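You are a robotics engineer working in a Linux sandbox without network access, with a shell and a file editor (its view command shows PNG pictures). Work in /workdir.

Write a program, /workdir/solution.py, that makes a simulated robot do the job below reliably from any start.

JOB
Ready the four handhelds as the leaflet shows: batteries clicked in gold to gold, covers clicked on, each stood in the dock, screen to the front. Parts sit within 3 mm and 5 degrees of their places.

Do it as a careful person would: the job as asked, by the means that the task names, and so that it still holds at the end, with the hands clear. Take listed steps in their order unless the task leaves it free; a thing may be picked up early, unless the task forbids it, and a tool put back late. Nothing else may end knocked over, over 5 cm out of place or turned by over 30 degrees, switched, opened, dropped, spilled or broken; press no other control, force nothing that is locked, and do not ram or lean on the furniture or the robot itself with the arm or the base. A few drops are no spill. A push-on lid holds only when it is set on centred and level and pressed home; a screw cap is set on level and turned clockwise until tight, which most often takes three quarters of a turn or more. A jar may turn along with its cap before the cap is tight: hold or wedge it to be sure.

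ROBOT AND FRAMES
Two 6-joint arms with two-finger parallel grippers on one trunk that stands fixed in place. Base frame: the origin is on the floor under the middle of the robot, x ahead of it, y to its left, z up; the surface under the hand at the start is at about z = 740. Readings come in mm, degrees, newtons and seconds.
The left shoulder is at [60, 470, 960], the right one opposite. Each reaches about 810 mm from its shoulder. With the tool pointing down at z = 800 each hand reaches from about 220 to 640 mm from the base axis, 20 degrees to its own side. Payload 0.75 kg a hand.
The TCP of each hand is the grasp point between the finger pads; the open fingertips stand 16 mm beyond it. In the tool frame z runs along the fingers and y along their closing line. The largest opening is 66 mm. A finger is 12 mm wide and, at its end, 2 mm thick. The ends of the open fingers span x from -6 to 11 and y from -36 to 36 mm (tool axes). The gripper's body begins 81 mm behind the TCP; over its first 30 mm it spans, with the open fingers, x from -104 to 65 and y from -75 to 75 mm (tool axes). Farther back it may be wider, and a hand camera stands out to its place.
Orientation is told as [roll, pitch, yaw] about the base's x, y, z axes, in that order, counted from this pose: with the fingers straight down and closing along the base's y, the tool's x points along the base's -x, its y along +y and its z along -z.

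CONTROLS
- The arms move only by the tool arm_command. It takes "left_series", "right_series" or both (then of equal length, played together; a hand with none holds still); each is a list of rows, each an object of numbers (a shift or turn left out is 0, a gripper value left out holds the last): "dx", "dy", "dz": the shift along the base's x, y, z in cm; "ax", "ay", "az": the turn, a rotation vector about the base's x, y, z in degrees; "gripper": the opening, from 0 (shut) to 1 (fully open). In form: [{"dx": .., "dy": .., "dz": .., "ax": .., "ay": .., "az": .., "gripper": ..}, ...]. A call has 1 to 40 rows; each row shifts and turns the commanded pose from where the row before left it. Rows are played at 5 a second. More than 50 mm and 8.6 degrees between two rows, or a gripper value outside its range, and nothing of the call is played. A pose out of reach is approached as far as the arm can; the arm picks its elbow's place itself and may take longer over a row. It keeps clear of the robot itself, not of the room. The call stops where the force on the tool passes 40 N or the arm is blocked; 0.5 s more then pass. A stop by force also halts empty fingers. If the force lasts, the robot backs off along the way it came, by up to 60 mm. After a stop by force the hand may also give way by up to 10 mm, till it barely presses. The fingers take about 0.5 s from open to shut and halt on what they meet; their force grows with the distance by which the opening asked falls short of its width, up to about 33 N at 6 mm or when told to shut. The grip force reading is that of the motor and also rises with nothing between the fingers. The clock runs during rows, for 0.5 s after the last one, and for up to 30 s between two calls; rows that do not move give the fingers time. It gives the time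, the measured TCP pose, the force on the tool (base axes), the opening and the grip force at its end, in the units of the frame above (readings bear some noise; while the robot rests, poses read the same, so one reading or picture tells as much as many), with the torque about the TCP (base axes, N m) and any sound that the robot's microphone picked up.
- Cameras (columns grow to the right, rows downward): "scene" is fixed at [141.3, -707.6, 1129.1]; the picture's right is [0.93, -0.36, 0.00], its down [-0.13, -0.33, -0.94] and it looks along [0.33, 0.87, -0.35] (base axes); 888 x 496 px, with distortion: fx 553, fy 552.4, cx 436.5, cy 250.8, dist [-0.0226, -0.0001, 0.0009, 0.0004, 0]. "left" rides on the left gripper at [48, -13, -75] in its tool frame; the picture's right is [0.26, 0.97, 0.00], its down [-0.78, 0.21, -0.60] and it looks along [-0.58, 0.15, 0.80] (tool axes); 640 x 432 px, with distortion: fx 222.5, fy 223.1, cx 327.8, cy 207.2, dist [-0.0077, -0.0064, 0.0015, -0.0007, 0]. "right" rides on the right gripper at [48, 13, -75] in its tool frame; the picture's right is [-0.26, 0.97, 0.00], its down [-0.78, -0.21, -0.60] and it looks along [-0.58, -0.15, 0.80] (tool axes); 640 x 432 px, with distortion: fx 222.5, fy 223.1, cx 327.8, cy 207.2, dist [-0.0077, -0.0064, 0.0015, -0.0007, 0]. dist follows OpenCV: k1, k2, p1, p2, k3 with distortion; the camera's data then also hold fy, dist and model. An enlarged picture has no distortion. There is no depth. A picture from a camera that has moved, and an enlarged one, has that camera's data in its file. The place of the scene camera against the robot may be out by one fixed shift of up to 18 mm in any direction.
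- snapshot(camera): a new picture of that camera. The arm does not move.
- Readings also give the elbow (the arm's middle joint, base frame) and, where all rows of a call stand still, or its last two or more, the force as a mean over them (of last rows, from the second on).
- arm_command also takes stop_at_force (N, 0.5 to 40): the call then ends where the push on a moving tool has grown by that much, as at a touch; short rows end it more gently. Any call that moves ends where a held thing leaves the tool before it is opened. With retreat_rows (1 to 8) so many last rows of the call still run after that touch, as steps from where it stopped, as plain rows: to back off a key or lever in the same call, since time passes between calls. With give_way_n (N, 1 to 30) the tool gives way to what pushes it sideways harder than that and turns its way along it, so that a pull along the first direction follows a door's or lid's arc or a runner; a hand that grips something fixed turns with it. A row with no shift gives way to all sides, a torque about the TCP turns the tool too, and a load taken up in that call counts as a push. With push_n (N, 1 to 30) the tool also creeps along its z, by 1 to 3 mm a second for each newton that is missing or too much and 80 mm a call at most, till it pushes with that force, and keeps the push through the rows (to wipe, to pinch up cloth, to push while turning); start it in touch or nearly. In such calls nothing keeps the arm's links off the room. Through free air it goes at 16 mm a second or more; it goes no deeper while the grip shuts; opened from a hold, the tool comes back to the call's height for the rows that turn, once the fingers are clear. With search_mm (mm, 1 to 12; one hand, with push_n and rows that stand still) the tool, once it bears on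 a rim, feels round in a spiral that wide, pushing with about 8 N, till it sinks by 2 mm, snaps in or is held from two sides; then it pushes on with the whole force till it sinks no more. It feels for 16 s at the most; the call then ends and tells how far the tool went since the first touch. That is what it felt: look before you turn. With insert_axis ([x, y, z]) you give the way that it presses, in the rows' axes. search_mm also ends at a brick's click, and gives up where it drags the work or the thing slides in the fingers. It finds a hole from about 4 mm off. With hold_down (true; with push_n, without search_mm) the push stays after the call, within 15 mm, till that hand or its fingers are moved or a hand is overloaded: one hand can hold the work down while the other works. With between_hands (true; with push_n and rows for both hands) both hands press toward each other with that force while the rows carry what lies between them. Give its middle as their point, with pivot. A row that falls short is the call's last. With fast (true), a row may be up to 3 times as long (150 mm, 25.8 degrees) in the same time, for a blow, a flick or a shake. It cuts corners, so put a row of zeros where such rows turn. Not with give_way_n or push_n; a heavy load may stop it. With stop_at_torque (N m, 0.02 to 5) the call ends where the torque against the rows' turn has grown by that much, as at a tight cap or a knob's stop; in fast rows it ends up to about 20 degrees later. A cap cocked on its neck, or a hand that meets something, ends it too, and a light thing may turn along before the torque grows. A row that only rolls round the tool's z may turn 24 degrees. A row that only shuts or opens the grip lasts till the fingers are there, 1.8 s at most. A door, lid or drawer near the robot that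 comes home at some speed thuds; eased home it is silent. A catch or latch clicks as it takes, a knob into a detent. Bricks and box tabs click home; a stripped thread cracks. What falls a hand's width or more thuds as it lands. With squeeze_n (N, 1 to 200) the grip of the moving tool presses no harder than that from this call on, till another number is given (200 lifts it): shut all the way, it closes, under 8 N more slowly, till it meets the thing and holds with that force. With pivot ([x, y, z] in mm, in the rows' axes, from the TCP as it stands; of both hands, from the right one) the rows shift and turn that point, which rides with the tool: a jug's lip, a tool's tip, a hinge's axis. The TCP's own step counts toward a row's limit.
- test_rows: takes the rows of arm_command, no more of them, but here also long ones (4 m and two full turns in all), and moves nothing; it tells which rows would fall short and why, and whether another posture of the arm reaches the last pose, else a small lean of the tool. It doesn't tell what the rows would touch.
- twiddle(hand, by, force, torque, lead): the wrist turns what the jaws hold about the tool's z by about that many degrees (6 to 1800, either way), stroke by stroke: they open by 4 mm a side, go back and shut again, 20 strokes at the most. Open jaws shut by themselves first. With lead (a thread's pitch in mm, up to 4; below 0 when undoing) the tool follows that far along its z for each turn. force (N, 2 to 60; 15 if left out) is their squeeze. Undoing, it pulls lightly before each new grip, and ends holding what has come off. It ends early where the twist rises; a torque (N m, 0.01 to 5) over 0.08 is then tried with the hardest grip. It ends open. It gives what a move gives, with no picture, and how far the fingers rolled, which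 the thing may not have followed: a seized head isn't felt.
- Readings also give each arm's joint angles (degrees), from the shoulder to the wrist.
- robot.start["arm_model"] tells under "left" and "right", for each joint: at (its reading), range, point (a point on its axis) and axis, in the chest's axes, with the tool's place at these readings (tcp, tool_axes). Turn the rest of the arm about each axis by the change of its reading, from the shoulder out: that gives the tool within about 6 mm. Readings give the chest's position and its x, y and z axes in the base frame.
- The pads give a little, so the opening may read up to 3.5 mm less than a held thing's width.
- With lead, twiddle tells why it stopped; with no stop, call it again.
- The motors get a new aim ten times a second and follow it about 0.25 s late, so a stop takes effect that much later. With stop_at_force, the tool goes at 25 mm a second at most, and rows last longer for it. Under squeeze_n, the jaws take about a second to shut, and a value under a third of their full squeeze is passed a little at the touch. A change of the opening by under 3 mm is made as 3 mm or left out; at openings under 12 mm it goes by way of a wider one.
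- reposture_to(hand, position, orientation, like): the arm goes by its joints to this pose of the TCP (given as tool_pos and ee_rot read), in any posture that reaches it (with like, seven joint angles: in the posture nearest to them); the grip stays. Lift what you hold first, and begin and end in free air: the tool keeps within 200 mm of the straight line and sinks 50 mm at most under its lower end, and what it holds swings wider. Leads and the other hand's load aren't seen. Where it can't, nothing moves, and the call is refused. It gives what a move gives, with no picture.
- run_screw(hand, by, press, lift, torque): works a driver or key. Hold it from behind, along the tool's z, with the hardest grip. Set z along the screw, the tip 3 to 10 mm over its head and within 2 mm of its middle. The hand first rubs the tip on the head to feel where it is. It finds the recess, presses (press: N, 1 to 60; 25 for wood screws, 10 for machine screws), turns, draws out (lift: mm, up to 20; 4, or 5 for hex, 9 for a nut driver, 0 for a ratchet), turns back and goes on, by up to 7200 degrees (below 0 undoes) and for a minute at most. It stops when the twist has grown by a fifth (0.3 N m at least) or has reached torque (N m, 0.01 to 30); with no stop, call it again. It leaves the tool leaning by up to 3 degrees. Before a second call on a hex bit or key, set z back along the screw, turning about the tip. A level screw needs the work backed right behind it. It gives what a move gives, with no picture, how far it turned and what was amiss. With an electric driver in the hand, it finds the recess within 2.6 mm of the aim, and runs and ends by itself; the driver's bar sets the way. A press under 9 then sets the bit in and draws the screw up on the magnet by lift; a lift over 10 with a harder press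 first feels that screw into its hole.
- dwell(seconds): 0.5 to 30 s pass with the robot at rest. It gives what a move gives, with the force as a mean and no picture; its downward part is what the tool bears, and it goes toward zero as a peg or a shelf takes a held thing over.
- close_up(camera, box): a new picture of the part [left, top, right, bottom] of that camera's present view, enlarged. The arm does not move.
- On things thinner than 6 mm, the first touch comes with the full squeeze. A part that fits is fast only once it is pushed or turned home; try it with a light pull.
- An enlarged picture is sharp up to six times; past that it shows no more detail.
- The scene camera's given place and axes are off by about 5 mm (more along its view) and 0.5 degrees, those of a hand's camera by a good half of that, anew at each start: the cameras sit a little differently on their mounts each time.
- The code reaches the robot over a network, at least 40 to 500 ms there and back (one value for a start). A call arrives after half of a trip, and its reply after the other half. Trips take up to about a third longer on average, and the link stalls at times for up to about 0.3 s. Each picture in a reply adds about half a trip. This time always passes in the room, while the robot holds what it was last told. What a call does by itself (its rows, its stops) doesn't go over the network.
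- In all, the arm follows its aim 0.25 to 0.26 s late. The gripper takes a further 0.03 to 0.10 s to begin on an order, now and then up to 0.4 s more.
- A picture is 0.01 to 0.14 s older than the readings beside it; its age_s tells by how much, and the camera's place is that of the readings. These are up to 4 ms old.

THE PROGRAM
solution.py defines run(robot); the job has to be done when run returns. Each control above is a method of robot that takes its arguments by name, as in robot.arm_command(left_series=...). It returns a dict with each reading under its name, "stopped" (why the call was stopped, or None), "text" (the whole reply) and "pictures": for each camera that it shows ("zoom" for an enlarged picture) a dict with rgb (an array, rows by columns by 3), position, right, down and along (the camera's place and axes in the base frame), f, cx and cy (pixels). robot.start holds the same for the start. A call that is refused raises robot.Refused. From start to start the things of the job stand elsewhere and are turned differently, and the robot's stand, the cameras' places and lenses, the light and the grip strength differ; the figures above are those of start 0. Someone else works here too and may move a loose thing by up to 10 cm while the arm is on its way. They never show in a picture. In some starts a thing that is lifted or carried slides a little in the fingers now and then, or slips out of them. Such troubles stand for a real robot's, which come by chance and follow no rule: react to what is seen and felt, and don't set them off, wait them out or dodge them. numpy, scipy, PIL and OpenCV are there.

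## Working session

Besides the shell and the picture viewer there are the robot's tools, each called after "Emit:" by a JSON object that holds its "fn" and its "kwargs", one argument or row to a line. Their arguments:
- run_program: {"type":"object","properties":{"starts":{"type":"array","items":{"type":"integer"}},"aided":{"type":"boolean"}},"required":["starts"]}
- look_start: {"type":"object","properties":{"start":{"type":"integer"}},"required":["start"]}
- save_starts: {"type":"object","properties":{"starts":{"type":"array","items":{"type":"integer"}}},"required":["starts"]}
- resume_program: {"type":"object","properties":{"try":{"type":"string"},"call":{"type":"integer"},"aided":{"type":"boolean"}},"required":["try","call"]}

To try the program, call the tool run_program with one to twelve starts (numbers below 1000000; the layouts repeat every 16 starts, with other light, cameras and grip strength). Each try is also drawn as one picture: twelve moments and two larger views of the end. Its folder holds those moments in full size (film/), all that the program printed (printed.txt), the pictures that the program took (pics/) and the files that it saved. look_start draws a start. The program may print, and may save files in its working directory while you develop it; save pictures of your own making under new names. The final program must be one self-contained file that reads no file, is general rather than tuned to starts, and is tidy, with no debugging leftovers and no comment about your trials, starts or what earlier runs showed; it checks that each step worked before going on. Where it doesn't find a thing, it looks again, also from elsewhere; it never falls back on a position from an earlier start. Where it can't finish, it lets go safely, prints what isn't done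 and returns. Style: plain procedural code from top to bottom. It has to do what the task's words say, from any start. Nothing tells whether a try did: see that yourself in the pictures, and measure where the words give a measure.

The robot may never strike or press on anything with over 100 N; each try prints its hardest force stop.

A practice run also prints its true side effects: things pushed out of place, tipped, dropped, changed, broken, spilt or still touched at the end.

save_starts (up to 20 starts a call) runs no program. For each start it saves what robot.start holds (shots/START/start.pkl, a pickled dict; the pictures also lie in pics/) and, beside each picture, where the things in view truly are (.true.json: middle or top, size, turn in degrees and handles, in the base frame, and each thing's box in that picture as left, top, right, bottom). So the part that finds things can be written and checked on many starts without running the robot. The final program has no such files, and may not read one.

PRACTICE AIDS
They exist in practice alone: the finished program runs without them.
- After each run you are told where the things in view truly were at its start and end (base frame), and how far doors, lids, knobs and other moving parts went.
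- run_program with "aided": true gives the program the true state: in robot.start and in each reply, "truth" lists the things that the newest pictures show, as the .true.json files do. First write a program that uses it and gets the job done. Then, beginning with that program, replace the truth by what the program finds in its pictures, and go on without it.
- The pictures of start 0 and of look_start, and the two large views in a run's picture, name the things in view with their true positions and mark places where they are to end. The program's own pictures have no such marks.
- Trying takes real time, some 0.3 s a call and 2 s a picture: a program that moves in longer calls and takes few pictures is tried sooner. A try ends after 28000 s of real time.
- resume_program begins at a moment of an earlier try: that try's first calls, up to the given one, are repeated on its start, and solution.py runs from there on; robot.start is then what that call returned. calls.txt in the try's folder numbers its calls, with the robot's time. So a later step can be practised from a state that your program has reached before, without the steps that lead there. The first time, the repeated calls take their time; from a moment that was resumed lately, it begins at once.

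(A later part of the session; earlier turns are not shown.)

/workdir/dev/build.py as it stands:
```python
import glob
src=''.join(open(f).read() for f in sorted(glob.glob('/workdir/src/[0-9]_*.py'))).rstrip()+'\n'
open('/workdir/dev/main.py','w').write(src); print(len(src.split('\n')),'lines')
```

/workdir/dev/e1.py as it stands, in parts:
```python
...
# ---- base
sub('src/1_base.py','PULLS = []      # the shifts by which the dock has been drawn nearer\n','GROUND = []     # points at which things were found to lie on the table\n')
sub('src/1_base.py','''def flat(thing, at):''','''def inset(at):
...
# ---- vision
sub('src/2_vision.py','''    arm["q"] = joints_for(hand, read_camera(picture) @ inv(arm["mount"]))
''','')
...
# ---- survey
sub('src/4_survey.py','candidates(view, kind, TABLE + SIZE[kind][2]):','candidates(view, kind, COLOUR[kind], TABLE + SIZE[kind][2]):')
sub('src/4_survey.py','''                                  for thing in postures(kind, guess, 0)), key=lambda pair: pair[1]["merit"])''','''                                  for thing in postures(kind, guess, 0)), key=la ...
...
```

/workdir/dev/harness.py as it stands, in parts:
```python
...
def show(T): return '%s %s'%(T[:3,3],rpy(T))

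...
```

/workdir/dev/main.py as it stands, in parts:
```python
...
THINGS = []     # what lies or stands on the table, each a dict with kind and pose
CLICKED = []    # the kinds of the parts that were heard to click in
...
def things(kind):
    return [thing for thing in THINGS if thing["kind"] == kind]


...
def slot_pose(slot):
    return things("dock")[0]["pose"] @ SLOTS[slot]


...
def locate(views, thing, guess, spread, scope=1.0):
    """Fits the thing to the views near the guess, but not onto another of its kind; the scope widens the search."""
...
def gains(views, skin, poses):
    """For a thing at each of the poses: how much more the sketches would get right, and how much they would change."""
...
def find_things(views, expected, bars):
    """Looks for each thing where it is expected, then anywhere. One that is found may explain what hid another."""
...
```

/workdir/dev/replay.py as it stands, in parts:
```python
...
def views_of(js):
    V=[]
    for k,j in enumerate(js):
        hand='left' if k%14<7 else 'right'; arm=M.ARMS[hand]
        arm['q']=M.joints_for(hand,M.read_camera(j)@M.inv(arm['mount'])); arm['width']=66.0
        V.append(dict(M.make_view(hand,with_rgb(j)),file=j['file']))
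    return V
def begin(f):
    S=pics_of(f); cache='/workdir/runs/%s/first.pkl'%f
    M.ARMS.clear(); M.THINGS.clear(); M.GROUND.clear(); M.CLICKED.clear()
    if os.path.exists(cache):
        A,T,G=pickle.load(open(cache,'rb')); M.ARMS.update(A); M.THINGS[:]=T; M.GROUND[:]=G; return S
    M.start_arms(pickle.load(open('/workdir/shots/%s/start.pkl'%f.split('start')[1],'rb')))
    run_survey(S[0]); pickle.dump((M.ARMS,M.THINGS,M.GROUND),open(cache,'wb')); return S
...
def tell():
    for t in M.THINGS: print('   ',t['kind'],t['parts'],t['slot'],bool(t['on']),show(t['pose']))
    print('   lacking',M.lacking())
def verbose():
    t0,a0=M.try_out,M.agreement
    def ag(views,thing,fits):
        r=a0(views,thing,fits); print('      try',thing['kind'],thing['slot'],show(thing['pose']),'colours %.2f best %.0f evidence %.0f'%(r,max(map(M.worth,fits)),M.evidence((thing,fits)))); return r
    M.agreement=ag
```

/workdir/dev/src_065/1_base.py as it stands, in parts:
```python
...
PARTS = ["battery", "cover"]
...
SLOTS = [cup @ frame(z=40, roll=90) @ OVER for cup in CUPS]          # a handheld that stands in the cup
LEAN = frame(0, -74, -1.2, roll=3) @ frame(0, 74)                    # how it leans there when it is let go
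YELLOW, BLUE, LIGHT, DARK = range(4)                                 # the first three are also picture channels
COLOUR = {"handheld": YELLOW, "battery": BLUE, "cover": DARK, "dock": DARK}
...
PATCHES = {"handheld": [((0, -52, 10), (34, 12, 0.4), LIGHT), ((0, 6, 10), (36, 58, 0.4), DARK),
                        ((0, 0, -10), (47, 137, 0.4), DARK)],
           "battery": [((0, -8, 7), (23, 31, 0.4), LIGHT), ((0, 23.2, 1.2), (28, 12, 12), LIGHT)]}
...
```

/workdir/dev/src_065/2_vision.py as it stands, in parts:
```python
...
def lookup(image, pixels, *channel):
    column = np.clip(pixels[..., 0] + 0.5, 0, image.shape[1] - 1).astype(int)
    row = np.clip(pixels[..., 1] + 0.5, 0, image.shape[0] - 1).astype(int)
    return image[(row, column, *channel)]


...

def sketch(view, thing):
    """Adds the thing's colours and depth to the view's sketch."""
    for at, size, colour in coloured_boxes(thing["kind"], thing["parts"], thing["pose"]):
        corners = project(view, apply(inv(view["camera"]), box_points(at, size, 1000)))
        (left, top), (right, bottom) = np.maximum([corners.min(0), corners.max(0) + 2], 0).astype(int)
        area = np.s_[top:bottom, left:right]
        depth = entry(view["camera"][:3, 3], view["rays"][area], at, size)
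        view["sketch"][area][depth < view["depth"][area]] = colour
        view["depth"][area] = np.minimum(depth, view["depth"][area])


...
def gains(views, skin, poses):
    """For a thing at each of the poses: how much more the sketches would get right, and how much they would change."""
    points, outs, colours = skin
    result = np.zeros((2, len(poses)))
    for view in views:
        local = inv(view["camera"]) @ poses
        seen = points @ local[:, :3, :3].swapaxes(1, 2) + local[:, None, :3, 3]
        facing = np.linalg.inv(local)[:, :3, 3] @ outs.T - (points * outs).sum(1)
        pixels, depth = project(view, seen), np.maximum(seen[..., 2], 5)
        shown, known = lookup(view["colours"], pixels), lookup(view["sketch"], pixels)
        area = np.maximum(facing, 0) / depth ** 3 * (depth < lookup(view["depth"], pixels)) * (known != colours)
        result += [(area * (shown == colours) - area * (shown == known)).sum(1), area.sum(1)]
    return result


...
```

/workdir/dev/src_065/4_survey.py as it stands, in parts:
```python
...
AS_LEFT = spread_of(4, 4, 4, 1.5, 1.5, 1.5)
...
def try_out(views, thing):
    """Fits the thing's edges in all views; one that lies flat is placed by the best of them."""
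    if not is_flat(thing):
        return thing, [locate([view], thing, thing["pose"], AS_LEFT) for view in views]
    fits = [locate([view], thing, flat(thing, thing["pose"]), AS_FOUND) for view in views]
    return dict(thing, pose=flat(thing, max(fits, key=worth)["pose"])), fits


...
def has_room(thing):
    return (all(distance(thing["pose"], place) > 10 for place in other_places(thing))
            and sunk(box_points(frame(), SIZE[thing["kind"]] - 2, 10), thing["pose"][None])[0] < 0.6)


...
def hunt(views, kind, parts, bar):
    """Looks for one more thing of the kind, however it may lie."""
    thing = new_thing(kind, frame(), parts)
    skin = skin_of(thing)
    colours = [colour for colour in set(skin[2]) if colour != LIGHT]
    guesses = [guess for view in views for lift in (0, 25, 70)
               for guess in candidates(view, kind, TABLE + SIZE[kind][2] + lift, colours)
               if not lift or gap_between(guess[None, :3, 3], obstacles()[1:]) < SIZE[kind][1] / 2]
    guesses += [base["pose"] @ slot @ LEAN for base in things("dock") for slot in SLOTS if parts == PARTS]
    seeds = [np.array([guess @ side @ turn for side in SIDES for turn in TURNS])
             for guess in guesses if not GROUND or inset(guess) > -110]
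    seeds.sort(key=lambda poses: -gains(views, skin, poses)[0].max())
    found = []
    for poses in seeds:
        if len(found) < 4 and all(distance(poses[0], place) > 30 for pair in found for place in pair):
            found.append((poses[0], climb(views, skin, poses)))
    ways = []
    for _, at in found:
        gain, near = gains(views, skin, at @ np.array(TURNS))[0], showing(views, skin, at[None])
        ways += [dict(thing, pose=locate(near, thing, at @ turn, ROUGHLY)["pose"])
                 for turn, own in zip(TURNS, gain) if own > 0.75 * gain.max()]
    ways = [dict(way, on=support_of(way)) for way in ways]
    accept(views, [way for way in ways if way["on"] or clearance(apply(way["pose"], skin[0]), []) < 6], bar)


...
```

```bash
cd /workdir/dev; cat replay.py; echo ------; cat q2.py; echo ------; cat q3.py; echo -----; cat b1.py; echo ----; cat res.sh; echo ----; cat wrap_full.py
```

```text
"""surveys of an untraced try, replayed from its pictures"""
from harness import *
import glob,json
def pics_of(f):
    fs=sorted(glob.glob('/workdir/runs/%s/pics/*_zoom.png'%f),key=lambda f:int(os.path.basename(f).split('_')[0]))
    js=[dict(json.load(open(x[:-4]+'.json')),file=x) for x in fs]
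    from PIL import Image
    sv=[abs(j['f']-js[0]['f'])<12 and abs(j['cy']-js[0]['cy'])<25 and Image.open(j['file']).size==Image.open(fs[0]).size for j in js]
    out=[]
    for i,j in enumerate(js):
        if sv[i]:
            if i==0 or not sv[i-1]: out.append([])
            out[-1].append(j)
    return [o for o in out if len(o)>=14]
def views_of(js):
    V=[]
    for k,j in enumerate(js):
        hand='left' if k%14<7 else 'right'; arm=M.ARMS[hand]
        arm['q']=M.joints_for(hand,M.read_camera(j)@M.inv(arm['mount'])); arm['width']=66.0
        V.append(dict(M.make_view(hand,with_rgb(j)),file=j['file']))
    return V
def begin(f):
    S=pics_of(f); cache='/workdir/runs/%s/first.pkl'%f
    M.ARMS.clear(); M.THINGS.clear(); M.GROUND.clear(); M.CLICKED.clear()
    if os.path.exists(cache):
        A,T,G=pickle.load(open(cache,'rb')); M.ARMS.update(A); M.THINGS[:]=T; M.GROUND[:]=G; return S
    M.start_arms(pickle.load(open('/workdir/shots/%s/start.pkl'%f.split('start')[1],'rb')))
    run_survey(S[0]); pickle.dump((M.ARMS,M.THINGS,M.GROUND),open(cache,'wb')); return S
def run_survey(js):
    parts=[js[:14],js[14:28]]
    M.take_views=lambda robot,poses: views_of(parts.pop(0))
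    M.survey(None)
def tell():
    for t in M.THINGS: print('   ',t['kind'],t['parts'],t['slot'],bool(t['on']),show(t['pose']))
    print('   lacking',M.lacking())
def verbose():
    t0,a0=M.try_out,M.agreement
    def ag(views,thing,fits):
        r=a0(views,thing,fits); print('      try',thing['kind'],thing['slot'],show(thing['pose']),'colours %.2f best %.0f evidence %.0f'%(r,max(map(M.worth,fits)),M.evidence((thing,fits)))); return r
    M.agreement=ag
------
from replay import *
S=begin('068_start731207'); verbose()
M.CLICKED[:]=M.PARTS*4
hs=sorted(M.things('handheld'),key=lambda h:-h['pose'][1,3]); M.THINGS[:]=M.things('dock')+hs[:3]
for h in hs: h['parts']=list(M.PARTS)
hs[2].update(slot=0,pose=M.slot_pose(0)@M.LEAN)
run_survey(S[2][-14:]); tell()
for k in range(4):
    mv=M.plan_handheld()
    if not mv: break
    hand,g,g2,h,target=mv; print('move',hand,show(h['pose']),target if isinstance(target,int) else show(target))
    if h['pose'][2,2]>0.9 and isinstance(target,int): h.update(slot=target,pose=M.slot_pose(target)@M.LEAN)
    else: break
run_survey(S[3]); tell()
------
from replay import *
S=begin('068_start731207')
M.CLICKED[:]=M.PARTS*4
hs=sorted(M.things('handheld'),key=lambda h:-h['pose'][1,3]); M.THINGS[:]=M.things('dock')+hs[:3]
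for h in hs: h['parts']=list(M.PARTS)
E=list(M.THINGS); base=M.slot_pose(0)@M.LEAN; V=views_of(S[2][-14:])
for d in ([-4,0,0],[0,0,4],[0,0,0]):
    hs[2].update(slot=0,pose=M.shifted(base,d)); M.find_things(V,E,[150,150]); print(d,[h['slot'] for h in M.things('handheld')])
PAL=np.array([(0,220,255),(255,80,0),(235,235,235),(30,30,30)],np.uint8)
rows=[]
for i in (2,3,4,5,9,12,13):
    v=V[i]; r=[cv2.imread(v['file']),PAL[v['colours']]*v['free'][...,None]+np.uint8(120)*~v['free'][...,None],PAL[v['sketch']]]
    rows.append(np.vstack([cv2.resize(x,(274,163),interpolation=cv2.INTER_AREA) for x in r]))
cv2.imwrite('v.png',np.hstack(rows))
-----
"""benchmark of later surveys against the truth: b1.py folder[:n,n,...]"""
from harness import *
import glob,re
NAME={'handheld':'handheld','battery':'battery','cover':'battery cover','dock':'charging dock'}
LOGS={}
def views_and_truth(folder,n):
    if folder not in LOGS: LOGS.clear(); LOGS[folder]=load(folder)
    log=LOGS[folder]; A,T=pickle.load(open(folder+'/state%d.pkl'%n,'rb')); M.ARMS.clear(); M.ARMS.update(A); M.THINGS[:]=T
    M.CLICKED[:]=[p for t in T for p in t['parts']]
    ground(folder[len('/workdir/'):]); out=[]; last=None; truth={}
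    for i,(name,kw,r) in enumerate(log):
        if 'left_tool_pos' in r: last=r
        if i>n and name=='close_up':
            if kw['box']!=M.SURVEY_BOX or len(out)==28 or out and i-out[-1]['call']>9:
                if out: break
                continue
            M.take_readings(last); p=with_rgb(r['pictures']['zoom']); v=M.make_view(kw['camera'],p); v['rgb']=p['rgb']; v['call']=i; out.append(v)
            for x in r.get('truth') or []: truth[(x['name'],tuple(np.round(np.array(x['centre'])/3)))]=x
    return out,list(truth.values())
def compare(truth,verbose=False):
    bad=[]
    for t in M.THINGS:
        c=[x for x in truth if x['name']==NAME[t['kind']]]
        if not c: continue
        x=min(c,key=lambda x:np.linalg.norm(np.array(x['centre'])-t['pose'][:3,3])); d=t['pose'][:3,3]-x['centre']
        tilt=np.degrees(np.arccos(np.clip(t['pose'][2,2],-1,1))); yaw=np.degrees(np.arctan2(-t['pose'][0,1],t['pose'][1,1]))
        if t['kind']=='dock': d[2]=0
        wrong=np.linalg.norm(d[:2])>13 or abs(d[2])>4 or abs(tilt-x['tilt'])>8
        if wrong or verbose or not M.is_flat(t) and t['slot'] is None or tilt>150: bad.append('    %s %s%s on=%s %s d%s tilt %.0f/%s true %s yaw %.0f/%s'%('WRONG' if wrong else 'ok',t['kind'],len(t['parts']),t['on'] and t['on']['kind'],show(t['pose']),d,tilt,x['tilt'],x['centre'],yaw,x['yaw']))
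    return bad
def expected(): return [t for t in M.THINGS if M.is_flat(t) or t['slot'] is not None]
if __name__=='__main__':
  for a in sys.argv[1:]:
    f,*ns=a.split(':'); folder='/workdir/runs/'+f
    ns=[int(x) for x in ns[0].split(',')] if ns else [int(re.search(r'@(\d+)',l).group(1)) for l in open(folder+'/trace.txt') if l.startswith('survey')][1:14]
    for n in ns:
        V,truth=views_and_truth(folder,n); E=expected()
        if os.environ.get('BLIND'): E=[t for t in E if t['kind']=='dock' or t['slot'] is not None]
        t0=time.process_time(); M.find_things(V[:14],E,[150,150]); print(f,n,len(V),'%.0fs'%(time.process_time()-t0),M.lacking(),flush=True)
        if M.lacking() and len(V)>14: M.find_things(V,E,[150,150,35]); print('   second',M.lacking())
        for l in compare(truth): print(l,flush=True)
----
#!/bin/bash
sed "s/FFF/$1/; s/NNN/$2/; s/SSS/${3:-True}/" /workdir/dev/wrap_res.py > /workdir/solution.py
----
import sys; sys.path.insert(0,'/workdir/dev')
from harness import *
import harness as H
def run(robot):
    robot=Logged(robot); trace(robot)
    try: M.run(robot); print('docked',len(M.docked()),'calls',robot.n,'mishaps',H.MISHAPS)
    except Exception: say(traceback.format_exc()); print('failed',robot.n)
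    finally: finish(robot)
```

```bash
cd /workdir; python3 - <<'E'
import re
p='src/4_survey.py'; s=open(p).read()
s=s.replace('''        return thing, [locate([view], thing, thing["pose"], AS_LEFT) for view in views]''','''        return dict(thing), [locate([view], thing, thing["pose"], AS_LEFT) for view in views]''')
open(p,'w').write(s)
E
python3 dev/build.py; cd dev; time python3 q3.py; cat harness.py
```

```text
1901 lines
[-4, 0, 0] [None, None, 0]
[0, 0, 4] [None, None, 0]
[0, 0, 0] [None, None, 0]
"""development harness: logs calls, checkpoints state"""
import sys,pickle,copy,time,os,traceback
sys.path.insert(0,'/workdir/dev')
import numpy as np, cv2
import main as M
np.set_printoptions(precision=1,suppress=True,linewidth=220)
class Logged:
    def __init__(s,robot,n=0):
        s.robot=robot; s.start=robot.start; s.Refused=robot.Refused; s.log=[('start',{},strip(robot.start))]; s.n=n; s.truth=robot.start.get('truth'); s.last=robot.start; s.truths=[]
    def __getattr__(s,name):
        def call(**kw):
            r=getattr(s.robot,name)(**kw); s.n+=1; s.log.append((name,kw,dict(strip(r),aims={h:a.get('aim') for h,a in M.ARMS.items()})))
            if r.get('truth'): s.truth=r['truth']; s.truths.append((s.n,s.truth))
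            if 'left_tool_pos' in r: s.last=r
            extra=[l for l in r['text'].split('\n') if not l.startswith(('stops so far','stopped in','time','left_','right_','chest','left joints','right joints'))]
            if name!='close_up' and (extra or r.get('stopped')): print('   >>',s.n,r.get('stopped'),extra)
            return r
        return call
    def save(s): pickle.dump(s.log,open('log.pkl','wb'))
def strip(r):
    r=dict(r); r['pictures']={k:{a:b for a,b in p.items() if a!='rgb'} for k,p in (r.get('pictures') or {}).items()}; return r
def load(folder):
    import glob
    log=pickle.load(open(folder+'/log.pkl','rb'))
    files=sorted(glob.glob(folder+'/pics/*_zoom.png'),key=lambda f:int(os.path.basename(f).split('_')[0])); k=len(files)-sum(x[0]=='close_up' for x in log)
    for name,kw,r in log:
        if name=='close_up': r['pictures']['zoom']['file']=files[k]; k+=1
    return log
def with_rgb(p): return dict(p,rgb=cv2.imread(p['file'])[...,::-1])
def draw(view,thing,at,img,col=(0,255,0),boxes=None,scale=1):
    model,own=M.model_of(thing,M.apply(M.inv(at),view["camera"][:3,3])[2]<0)
    i,p,o=M.facing_edges(view,model,at,(boxes or [])+[(at@a,s) for a,s in own]); px=M.project(view,p)
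    for (u,v),f in zip(px,M.lookup(view['free'],px)):
        if f: cv2.circle(img,(int(((u+.5)*scale-.5)*8),int(((v+.5)*scale-.5)*8)),8,col,-1,cv2.LINE_AA,3)
def rpy(T):
    from scipy.spatial.transform import Rotation
    return Rotation.from_matrix(T[:3,:3]).as_euler('xyz',degrees=True)
def show(T): return '%s %s'%(T[:3,3],rpy(T))

# ---- tracing
OUT=None; ROBOT=None; FITS=[]
def say(*a):
    import builtins; builtins.print(*a,file=OUT,flush=True)
    if str(a[0]).startswith('Looking'): MISHAPS.append('%d:%s'%(ROBOT.n,a[0][30:]))
MISHAPS=[]
def true_of(thing):
    NAME={'handheld':'handheld','battery':'battery','cover':'battery cover','dock':'charging dock'}
    c=[x for n,tr in ROBOT.truths[::-1][:14] for x in tr if x['name']==NAME[thing['kind']] and np.linalg.norm(np.array(x['centre'])-thing['pose'][:3,3])<40][:1]
    if not c: return ''
    c=min(c,key=lambda x:np.linalg.norm(np.array(x['centre'])-thing['pose'][:3,3])); return 'true %s yaw %s tilt %s'%(c['centre'],c['yaw'],c['tilt'])
def trace(robot):
    global OUT,ROBOT
    OUT=open('trace.txt','w'); ROBOT=robot; M.print=say; globals()['print']=say
    see0=M.see; look0=M.look
    def look(robot,hand,box):
        v=look0(robot,hand,box); v['n']=sum(x[0]=='close_up' for x in robot.log)-1; v['call']=robot.n; return v
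    M.look=look
    def see(view,thing,spread,*a,**k):
        g=thing['pose']; last=[]; loc0=M.locate
        snap=copy.deepcopy((M.ARMS,M.THINGS,thing))
        def loc(*a,**k): f=loc0(*a,**k); last.append(f); return f
        M.locate=loc
        try: ok=see0(view,thing,spread,*a,**k)
        finally: M.locate=loc0
        last=[max(last[i:i+3],key=lambda f:(f['merit'],f['count'])) for i in range(0,len(last),3)]
        d=M.inv(g)@last[-1]['pose']
        say('  see #%d'%view['call'],thing['kind'],thing['parts'],' '.join('%d/%.2f'%(f['count'],f['share']) for f in last),'moved',show(d),'at',show(thing['pose']),true_of(thing))
        FITS.append(dict(view={k:v for k,v in view.items() if k not in('image','free','sightings')},snap=snap,spread=spread,pose=last[-1]['pose'],ok=ok)); return ok
    M.see=see
    app0=M.approach
    def app(robot,hand,goal,back,gaps,*a,**k):
        r=app0(robot,hand,goal,back,gaps,*a,**k); say('  approach @%d'%robot.n,gaps,r,M.difference(M.tool_now(hand),M.shifted(goal,back*gaps))/np.repeat([1,M.DEG],3),'F',M.ARMS[hand]['force']); LAST[0]=goal; return r
    M.approach=app
    LAST=[np.eye(4)]; press0=M.press
    def press(robot,hand,back,force):
        press0(robot,hand,back,force); say('  press @%d'%robot.n,force,M.tool_now(hand)[:3,3]-LAST[0][:3,3],'F',M.ARMS[hand]['force'],M.ARMS[hand]['clicked'])
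    M.press=press
    find0=M.find_things
    def find(*a):
        t0=time.process_time(); find0(*a); say('found in %.0fs'%(time.process_time()-t0),M.lacking())
        for t in M.THINGS: say('   ',t['kind'],t['parts'],t['slot'],bool(t['on']),show(t['pose']),true_of(t))
    M.find_things=find
    st0=M.stands_at
    def st(h,place,*a):
        r=st0(h,place,*a); say('  stands',r,show(M.inv(M.things('dock')[0]['pose']@place)@h['pose'])); return r
    M.stands_at=st
    for name in ('move_part','move_handheld','pick','fit_part','drag','turn_over','hand_over','dock','withdraw','survey','set_down'):
        if hasattr(M,name): wrap(name)
def wrap(name):
    f=getattr(M,name)
    def g(robot,*a,**k):
        say('%s @%d t=%.0f'%(name,robot.n,robot.last['time']),*[x if isinstance(x,str) else x['kind']+str(x['pose'][:3,3]) if isinstance(x,dict) else show(x) if np.shape(x)==(4,4) else '' for x in a])
        if name in('move_part','move_handheld','withdraw','drag','turn_over','survey'): pickle.dump((M.ARMS,M.THINGS),open('state%d.pkl'%robot.n,'wb')); pickle.dump(M.GROUND,open('ground.pkl','wb'))
        return f(robot,*a,**k)
    setattr(M,name,g)
def restore(robot,folder,n):
    A,T=pickle.load(open('/workdir/%s/state%d.pkl'%(folder,n),'rb')); M.ARMS.update(A); M.THINGS[:]=T; robot.n=n; ground(folder); M.CLICKED[:]=[p for t in T for p in t['parts']]
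    if 'left_tool_pos' not in robot.last: robot.last=dict(robot.last,time=0)
def ground(folder):
    f='/workdir/%s/ground.pkl'%folder
    if os.path.exists(f): M.GROUND[:]=pickle.load(open(f,'rb'))
    else: M.GROUND[:]=[p[:2] for t in pickle.load(open('/workdir/%s/state34.pkl'%folder,'rb'))[1] for p in M.box_points(*M.boxes_of(t)[0],1000)]
def finish(robot):
    robot.save(); pickle.dump(FITS,open('fits.pkl','wb'))
def restore_fit(robot,folder,call):
    F=[f for f in pickle.load(open('/workdir/runs/%s/fits.pkl'%folder,'rb')) if f['view']['call']==call][-1]
    A,T,thing=F['snap']; M.ARMS.update(A); M.THINGS[:]=T; thing['pose']=F['pose']; robot.n=call
    if 'left_tool_pos' not in robot.last: robot.last=dict(robot.last,time=0)
real	1m19.962s
user	1m56.594s
sys	0m1.911s
```

View /workdir/dev/v.png

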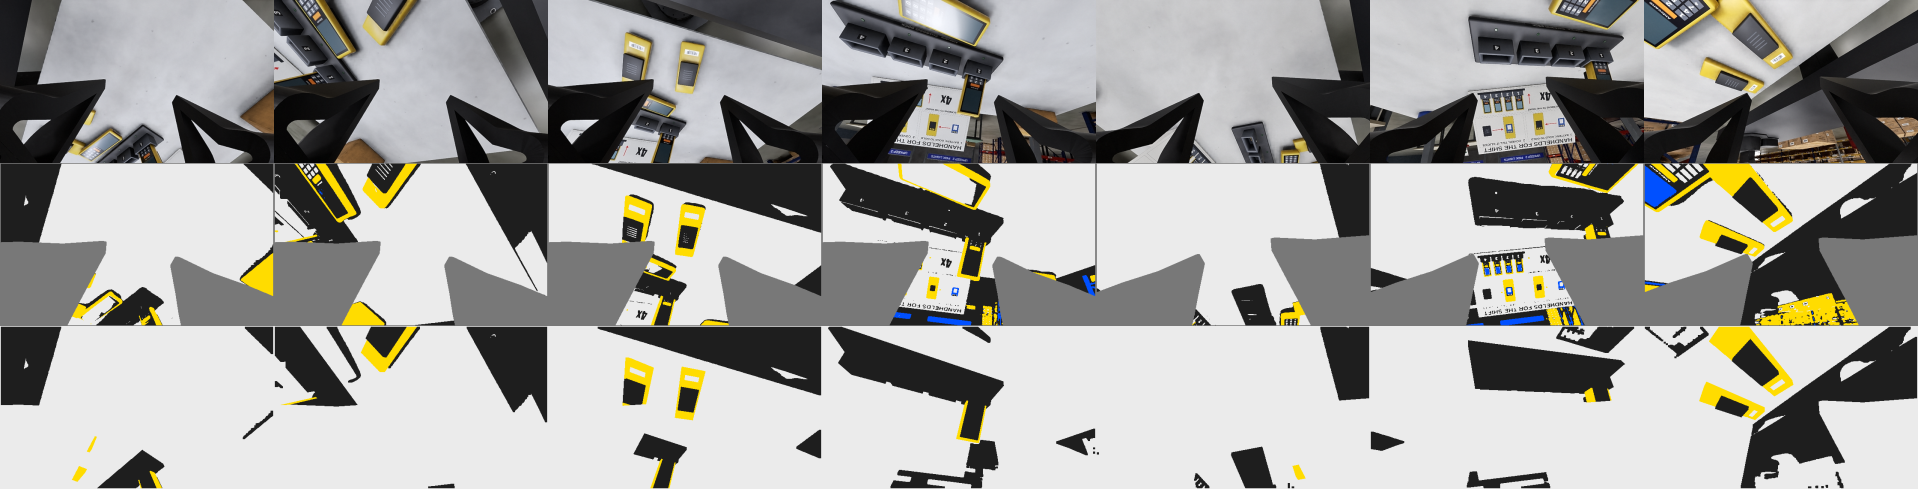

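```bash
cd /workdir/dev; cat > q4.py <<'E'
from replay import *
S=begin('068_start731207')
M.CLICKED[:]=M.PARTS*4
hs=sorted(M.things('handheld'),key=lambda h:-h['pose'][1,3]); M.THINGS[:]=M.things('dock')+hs[:3]
for h in hs: h['parts']=list(M.PARTS)
hs[2].update(slot=0,pose=M.slot_pose(0)@M.LEAN)
E=list(M.THINGS); verbose()
c0=M.climb
def cl(views,skin,poses):
    r=c0(views,skin,poses); print('climb',show(poses[0]),'->',show(r),M.gains(views,skin,r[None]).T*1000); return r
M.climb=cl
k0=M.candidates
def ca(view,kind,h,cols,*a):
    r=k0(view,kind,h,cols,*a)
    for g in r:
        if np.hypot(g[0,3]-440,g[1,3]-57)<60: print('  cand',view['file'][-14:],h,show(g))
    return r
M.candidates=ca
V=views_of(S[2][-14:]); M.find_things(V,E,[150]); tell()
for h,s in zip(hs,(1,3,0)): h.update(slot=s,pose=M.slot_pose(s)@M.LEAN)
V=views_of(S[3][:14]); M.find_things(V,E,[150]); tell(); print([len(s) for s in S])
E
time python3 q4.py
```

```text
      try dock None [542.    3.7 749. ] [   0.    0. -103.] colours 0.93 best 250 evidence 909
      try handheld None [306.9 141.1 750. ] [  0.    0.  -85.5] colours 0.80 best 314 evidence 1135
      try handheld None [324.6   5.1 750. ] [  0.    0.  -97.7] colours 0.76 best 237 evidence 864
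      try handheld 0 [585.9 130.  837.8] [105.   0.  77.] colours 0.73 best 90 evidence 289
  cand s/810_zoom.png 760.0 [424.   84.  753.3] [  0.   0. 150.]
  cand s/810_zoom.png 760.0 [480.   72.  753.3] [0. 0. 0.]
  cand s/810_zoom.png 760.0 [412.   44.  753.3] [0. 0. 0.]
  cand s/810_zoom.png 785.0 [428.  104.  778.3] [  0.   0. 140.]
  cand s/810_zoom.png 785.0 [468.   96.  778.3] [ 0.  0. 10.]
  cand s/813_zoom.png 760.0 [448.   68.  753.3] [  0.   0. 170.]
  cand s/813_zoom.png 760.0 [460.  108.  753.3] [  0.   0. 160.]
  cand s/813_zoom.png 760.0 [440.   28.  753.3] [  0.   0. 170.]
  cand s/813_zoom.png 760.0 [480.   44.  753.3] [ 0.  0. 80.]
  cand s/813_zoom.png 785.0 [432.  100.  778.3] [  0.   0. 160.]
  cand s/813_zoom.png 785.0 [428.   60.  778.3] [0. 0. 0.]
  cand s/813_zoom.png 785.0 [476.  104.  778.3] [ 0.  0. 70.]
  cand s/816_zoom.png 760.0 [452.  100.  753.3] [  0.   0. 120.]
  cand s/816_zoom.png 760.0 [428.   68.  753.3] [  0.   0. 150.]
  cand s/816_zoom.png 785.0 [436.  104.  778.3] [  0.   0. 120.]
  cand s/816_zoom.png 785.0 [400.   84.  778.3] [  0.   0. 120.]
  cand s/816_zoom.png 785.0 [476.   92.  778.3] [ 0.  0. 70.]
  cand s/816_zoom.png 830.0 [408.  104.  823.3] [  0.   0. 100.]
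  cand s/834_zoom.png 760.0 [436.   36.  753.3] [  0.   0. 170.]
  cand s/834_zoom.png 760.0 [468.   12.  753.3] [  0.   0. 110.]
  cand s/834_zoom.png 760.0 [396.   32.  753.3] [ 0.  0. 30.]
  cand s/834_zoom.png 785.0 [436.    4.  778.3] [  0.   0. 160.]
  cand s/846_zoom.png 760.0 [436.   72.  753.3] [  0.   0. 170.]
  cand s/846_zoom.png 760.0 [436.  112.  753.3] [0. 0. 0.]
  cand s/846_zoom.png 785.0 [428.   44.  778.3] [0. 0. 0.]
  cand s/846_zoom.png 785.0 [428.   84.  778.3] [0. 0. 0.]
climb [586.2 129.  837.8] [105.   0.  77.] -> [586.1 129.8 832.5] [105.   -1.6  84.5] [[0.1 0.2]]
climb [724.  -72.  753.3] [ 0.  0. 80.] -> [754.3 -90.5 755.1] [ 83.8 -12.4  73. ] [[0.2 1. ]]
climb [428.   68.  753.3] [  0.   0. 150.] -> [426.8  49.1 741. ] [-10.1  71.2 -33.8] [[2. 8.]]
climb [496.   88.  753.3] [ 0.  0. 70.] -> [503.8  87.7 754.1] [ 175.1    5.5 -106.8] [[1.2 6.7]]
      try handheld None [428.9  42.9 740.7] [-13.5  68.2 -32.4] colours 0.02 best 0 evidence 32
      try handheld None [504.1  83.1 762.5] [-180.     0.  -109.7] colours 0.15 best 0 evidence 24
      try handheld None [752.5 -83.8 754.5] [94.5 -1.8 60.6] colours -0.05 best 0 evidence 11
    dock [] None False [542.    3.7 749. ] [   0.    0. -103.]
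    handheld ['battery', 'cover'] None False [306.9 141.1 750. ] [  0.    0.  -85.5]
    handheld ['battery', 'cover'] None False [324.6   5.1 750. ] [  0.    0.  -97.7]
    handheld ['battery', 'cover'] 0 True [585.9 130.  837.8] [105.   0.  77.]
   lacking [('handheld', ['battery', 'cover'])]
      try dock None [542.2   4.9 749. ] [   0.     0.  -103.2] colours 0.94 best 169 evidence 753
      try handheld 3 [ 526.8 -128.3  837.8] [105.   0.  77.] colours 0.80 best 140 evidence 403
      try handheld 0 [586.2 129.  837.8] [105.   0.  77.] colours 0.75 best 82 evidence 257
      try handheld 1 [566.4  43.2 837.8] [105.   0.  77.] colours 0.78 best 95 evidence 247
  cand /1028_zoom.png 760.0 [428.   88.  753.3] [  0.   0. 150.]
  cand /1028_zoom.png 760.0 [472.   84.  753.3] [ 0.  0. 20.]
  cand /1028_zoom.png 760.0 [416.   48.  753.3] [0. 0. 0.]
  cand /1028_zoom.png 785.0 [424.   92.  778.3] [  0.   0. 160.]
  cand /1028_zoom.png 785.0 [468.   96.  778.3] [ 0.  0. 20.]
  cand /1031_zoom.png 760.0 [448.   72.  753.3] [  0.   0. 160.]
  cand /1031_zoom.png 760.0 [460.  112.  753.3] [  0.   0. 160.]
  cand /1031_zoom.png 760.0 [432.   32.  753.3] [  0.   0. 160.]
  cand /1031_zoom.png 760.0 [480.   48.  753.3] [ 0.  0. 80.]
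  cand /1031_zoom.png 785.0 [428.  100.  778.3] [  0.   0. 160.]
  cand /1031_zoom.png 785.0 [428.   60.  778.3] [0. 0. 0.]
  cand /1031_zoom.png 785.0 [468.  108.  778.3] [ 0.  0. 70.]
  cand /1034_zoom.png 760.0 [448.  108.  753.3] [  0.   0. 130.]
  cand /1034_zoom.png 760.0 [428.   72.  753.3] [  0.   0. 160.]
  cand /1034_zoom.png 785.0 [436.  112.  778.3] [  0.   0. 130.]
  cand /1034_zoom.png 785.0 [404.   84.  778.3] [  0.   0. 140.]
  cand /1052_zoom.png 760.0 [428.    0.  753.3] [  0.   0. 160.]
  cand /1052_zoom.png 760.0 [436.   40.  753.3] [  0.   0. 170.]
  cand /1052_zoom.png 760.0 [468.   16.  753.3] [  0.   0. 120.]
  cand /1052_zoom.png 785.0 [436.    8.  778.3] [  0.   0. 170.]
  cand /1061_zoom.png 760.0 [468.   76.  753.3] [  0.   0. 170.]
  cand /1061_zoom.png 785.0 [452.   44.  778.3] [  0.   0. 170.]
  cand /1064_zoom.png 760.0 [436.   72.  753.3] [  0.   0. 170.]
  cand /1064_zoom.png 760.0 [436.  116.  753.3] [0. 0. 0.]
  cand /1064_zoom.png 785.0 [428.   48.  778.3] [0. 0. 0.]
  cand /1064_zoom.png 785.0 [428.   88.  778.3] [0. 0. 0.]
climb [566.8  44.3 837.8] [105.   -0.   76.8] -> [569.   45.7 836.9] [102.7   2.6  70.1] [[0.3 0.5]]
climb [724.  -76.  753.3] [ 0.  0. 90.] -> [748.4 -84.2 775.2] [-79.1  -0.9 -79. ] [[0.3 0.8]]
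climb [586.8 130.  837.8] [105.   -0.   76.8] -> [590.6 130.5 837.3] [100.7   3.5  63.9] [[0.3 0.5]]
climb [ 526.6 -127.   837.8] [105.   -0.   76.8] -> [ 526.5 -129.5  838. ] [104.8  -0.1  78.2] [[0.2 0.5]]
      try handheld None [742.7 -84.6 778.7] [-81.5   3.6 -81.2] colours 0.24 best 0 evidence 13
    dock [] None False [542.2   4.9 749. ] [   0.     0.  -103.2]
    handheld ['battery', 'cover'] 3 True [ 526.8 -128.3  837.8] [105.   0.  77.]
    handheld ['battery', 'cover'] 0 True [586.2 129.  837.8] [105.   0.  77.]
    handheld ['battery', 'cover'] 1 True [566.4  43.2 837.8] [105.   0.  77.]
   lacking [('handheld', ['battery', 'cover'])]
[14, 14, 15, 14]
real	0m27.181s
user	0m38.786s
sys	0m0.448s
```

```bash
cd /workdir; python3 - <<'E'
def sub(p,a,b):
    s=open(p).read(); assert s.count(a)==1,(p,a); open(p,'w').write(s.replace(a,b))
sub('src/1_base.py','''YELLOW, BLUE, LIGHT, DARK = range(4)                                 # the first''','''YELLOW, BLUE, LIGHT, DARK, GLOSSY = range(5)                         # the first''')
sub('src/1_base.py','''((0, 0, -10), (47, 137, 0.4), DARK)]''','''((0, 0, -10), (47, 137, 0.4), GLOSSY)]''')
sub('src/2_vision.py','''def sketch(view, thing):''','''def looks(colour, shown):
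    """How a surface should look where the view shows these colours: a glossy one is dark, unless it mirrors a light."""
    return np.where(colour != GLOSSY, colour, np.where(shown == YELLOW, DARK, shown))


def sketch(view, thing):''')
sub('src/2_vision.py','''        view["sketch"][area][depth < view["depth"][area]] = colour
''','''        nearer = depth < view["depth"][area]
        view["sketch"][area][nearer] = looks(colour, view["colours"][area][nearer])
''')
sub('src/2_vision.py','''        area = np.maximum(facing, 0) / depth ** 3 * (depth < lookup(view["depth"], pixels)) * (known != colours)
        result += [(area * (shown == colours) - area * (shown == known)).sum(1), area.sum(1)]''','''        own = looks(colours, shown)
        area = np.maximum(facing, 0) / depth ** 3 * (depth < lookup(view["depth"], pixels)) * (known != own)
        result += [(area * (shown == own) - area * (shown == known)).sum(1), area.sum(1)]''')
sub('src/4_survey.py','''    guesses += [base["pose"] @ slot @ LEAN for base in things("dock") for slot in SLOTS if parts == PARTS]
''','''    in_cups = [base["pose"] @ slot @ LEAN for base in things("dock") for slot in SLOTS if parts == PARTS]
    guesses += [guess for guess in in_cups if has_room(dict(thing, pose=guess))]
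''')
E
python3 dev/build.py; python3 dev/tidy.py; cd dev; time python3 q4.py | grep -v cand
```

```text
1909 lines
unused top ['run'] dups []
      try dock None [542.    3.7 749. ] [   0.    0. -103.] colours 0.93 best 250 evidence 909
      try handheld None [306.9 141.1 750. ] [  0.    0.  -85.5] colours 0.80 best 314 evidence 1135
      try handheld None [324.6   5.1 750. ] [  0.    0.  -97.7] colours 0.76 best 237 evidence 864
      try handheld 0 [585.9 130.  837.8] [105.   0.  77.] colours 0.74 best 90 evidence 289
climb [448.   68.  753.3] [  0.   0. 170.] -> [446.   56.2 766.9] [174.8   0.3 -19.7] [[7.  9.9]]
climb [460.  108.  753.3] [  0.   0. 160.] -> [453.8  76.  763.1] [178.2  -2.6 -21. ] [[5.  9.8]]
climb [428.   84.  778.3] [0. 0. 0.] -> [446.3  57.2 768. ] [176.   -3.9 -19.2] [[6.6 9.9]]
climb [492.   92.  753.3] [ 0.  0. 70.] -> [504.8  89.6 750.9] [178.2   0.9 -90.2] [[2.4 6.2]]
      try handheld None [446.4  56.5 765.8] [176.   -7.7 -19. ] colours 0.68 best 15 evidence 269
    dock [] None False [542.    3.7 749. ] [   0.    0. -103.]
    handheld ['battery', 'cover'] None False [306.9 141.1 750. ] [  0.    0.  -85.5]
    handheld ['battery', 'cover'] None False [324.6   5.1 750. ] [  0.    0.  -97.7]
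    handheld ['battery', 'cover'] 0 True [585.9 130.  837.8] [105.   0.  77.]
    handheld ['battery', 'cover'] None True [446.4  56.5 765.8] [176.   -7.7 -19. ]
   lacking []
      try dock None [542.2   4.9 749. ] [   0.     0.  -103.2] colours 0.94 best 169 evidence 753
      try handheld 3 [ 526.8 -128.3  837.8] [105.   0.  77.] colours 0.80 best 140 evidence 403
      try handheld 0 [586.2 129.  837.8] [105.   0.  77.] colours 0.75 best 82 evidence 257
      try handheld 1 [566.4  43.2 837.8] [105.   0.  77.] colours 0.79 best 95 evidence 247
climb [448.   72.  753.3] [  0.   0. 160.] -> [446.9  56.5 763.7] [179.2  -1.  -18. ] [[7.  9.5]]
climb [724.  -76.  753.3] [ 0.  0. 90.] -> [736.7 -85.7 781.5] [-106.    16.   -83.3] [[0.5 0.8]]
climb [432.   32.  753.3] [  0.   0. 160.] -> [443.2  52.  769.1] [179.   11.1 -17.8] [[ 4.4 10.1]]
climb [460.  112.  753.3] [  0.   0. 160.] -> [455.   80.5 763.8] [177.4  -3.6 -17.5] [[ 4.1 10.2]]
      try handheld None [446.5  56.9 762.5] [180.    0.  -17.2] colours 0.77 best 58 evidence 289
    dock [] None False [542.2   4.9 749. ] [   0.     0.  -103.2]
    handheld ['battery', 'cover'] 3 True [ 526.8 -128.3  837.8] [105.   0.  77.]
    handheld ['battery', 'cover'] 0 True [586.2 129.  837.8] [105.   0.  77.]
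    handheld ['battery', 'cover'] 1 True [566.4  43.2 837.8] [105.   0.  77.]
    handheld ['battery', 'cover'] None False [446.5  56.9 762.5] [180.    0.  -17.2]
   lacking []
[14, 14, 15, 14]
real	0m34.157s
user	0m49.142s
sys	0m0.587s
```

```bash
cd /workdir; cat dev/wrap_res.py; for f in runs/*/trace.txt; do n=$(grep -c '^survey' $f); if [ $n -gt 1 ]; then echo -n "$(basename $(dirname $f)):$n "; fi; done; echo; sed -n 740,756p runs/068_start731207/calls.txt | cut -c1-150; ls dev/*.txt dev/*.log 2>/dev/null; cat dev/build.py
```

```text
import sys; sys.path.insert(0,'/workdir/dev')
from harness import *
import harness as H
FOLDER,N,SKIP='runs/FFF',NNN,SSS
def run(robot):
    robot=Logged(robot); trace(robot); restore(robot,FOLDER,N)
    M.start_arms=lambda s:None
    def once(name):
        f=getattr(M,name)
        def g(*a): setattr(M,name,f)
        setattr(M,name,g)
    if SKIP: once('withdraw'); once('survey')
    try: M.run(robot); print('docked',len(M.docked()),'calls',robot.n,'mishaps',H.MISHAPS)
    except Exception: say(traceback.format_exc()); print('failed',robot.n)
    finally: finish(robot)
027_start2:6 027_start4:6 027_start5:6 027_start7:6 028_start1:5 028_start11:7 028_start14:7 028_start15:6 028_start3:8 028_start6:5 032_start0:14 032_start10:3 032_start12:16 032_start13:3 032_start8:2 032_start9:4 034_start12:15 037_start16:3 037_start18:3 037_start20:2 037_start21:2 037_start28:2 037_start29:2 041_start193:40 041_start195:9 041_start198:14 041_start200:15 041_start203:12 041_start208:40 042_start208:7 043_start198:7 044_start200:6 045_start193:4 046_start200:7 047_start203:14 048_start304:4 048_start305:3 048_start306:3 048_start307:2 048_start312:3 048_start314:2 048_start316:7 048_start317:3 049_start316:2 051_start340:2 051_start341:4 051_start342:3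 051_start343:3 052_start336:3 052_start344:4 052_start345:2 052_start347:2 052_start348:16 052_start349:2 052_start350:2 052_start351:3 053_start352:3 053_start354:3 053_start360:4 053_start362:2 053_start364:3 053_start365:2 053_start368:2 053_start380:3 057_start409:16 062_start409:3 063_start419:4 063_start425:16 064_start419:3 064_start425:4 
740 944.5 s arm_command
741 945.7 s arm_command
742 947.0 s arm_command
743 948.2 s dwell
744 948.4 s close_up
745 955.6 s arm_command
746 956.6 s arm_command
747 958.1 s arm_command
748 963.0 s arm_command
749 964.0 s reposture_to
750 965.0 s arm_command
751 965.9 s arm_command
752 966.8 s reposture_to
753 968.0 s dwell
754 968.2 s close_up
755 970.2 s arm_command
756 971.4 s dwell
dev/o1.txt
dev/p2a.txt
dev/p2b.txt
import glob
src=''.join(open(f).read() for f in sorted(glob.glob('/workdir/src/[0-9]_*.py'))).rstrip()+'\n'
open('/workdir/dev/main.py','w').write(src); print(len(src.split('\n')),'lines')
```

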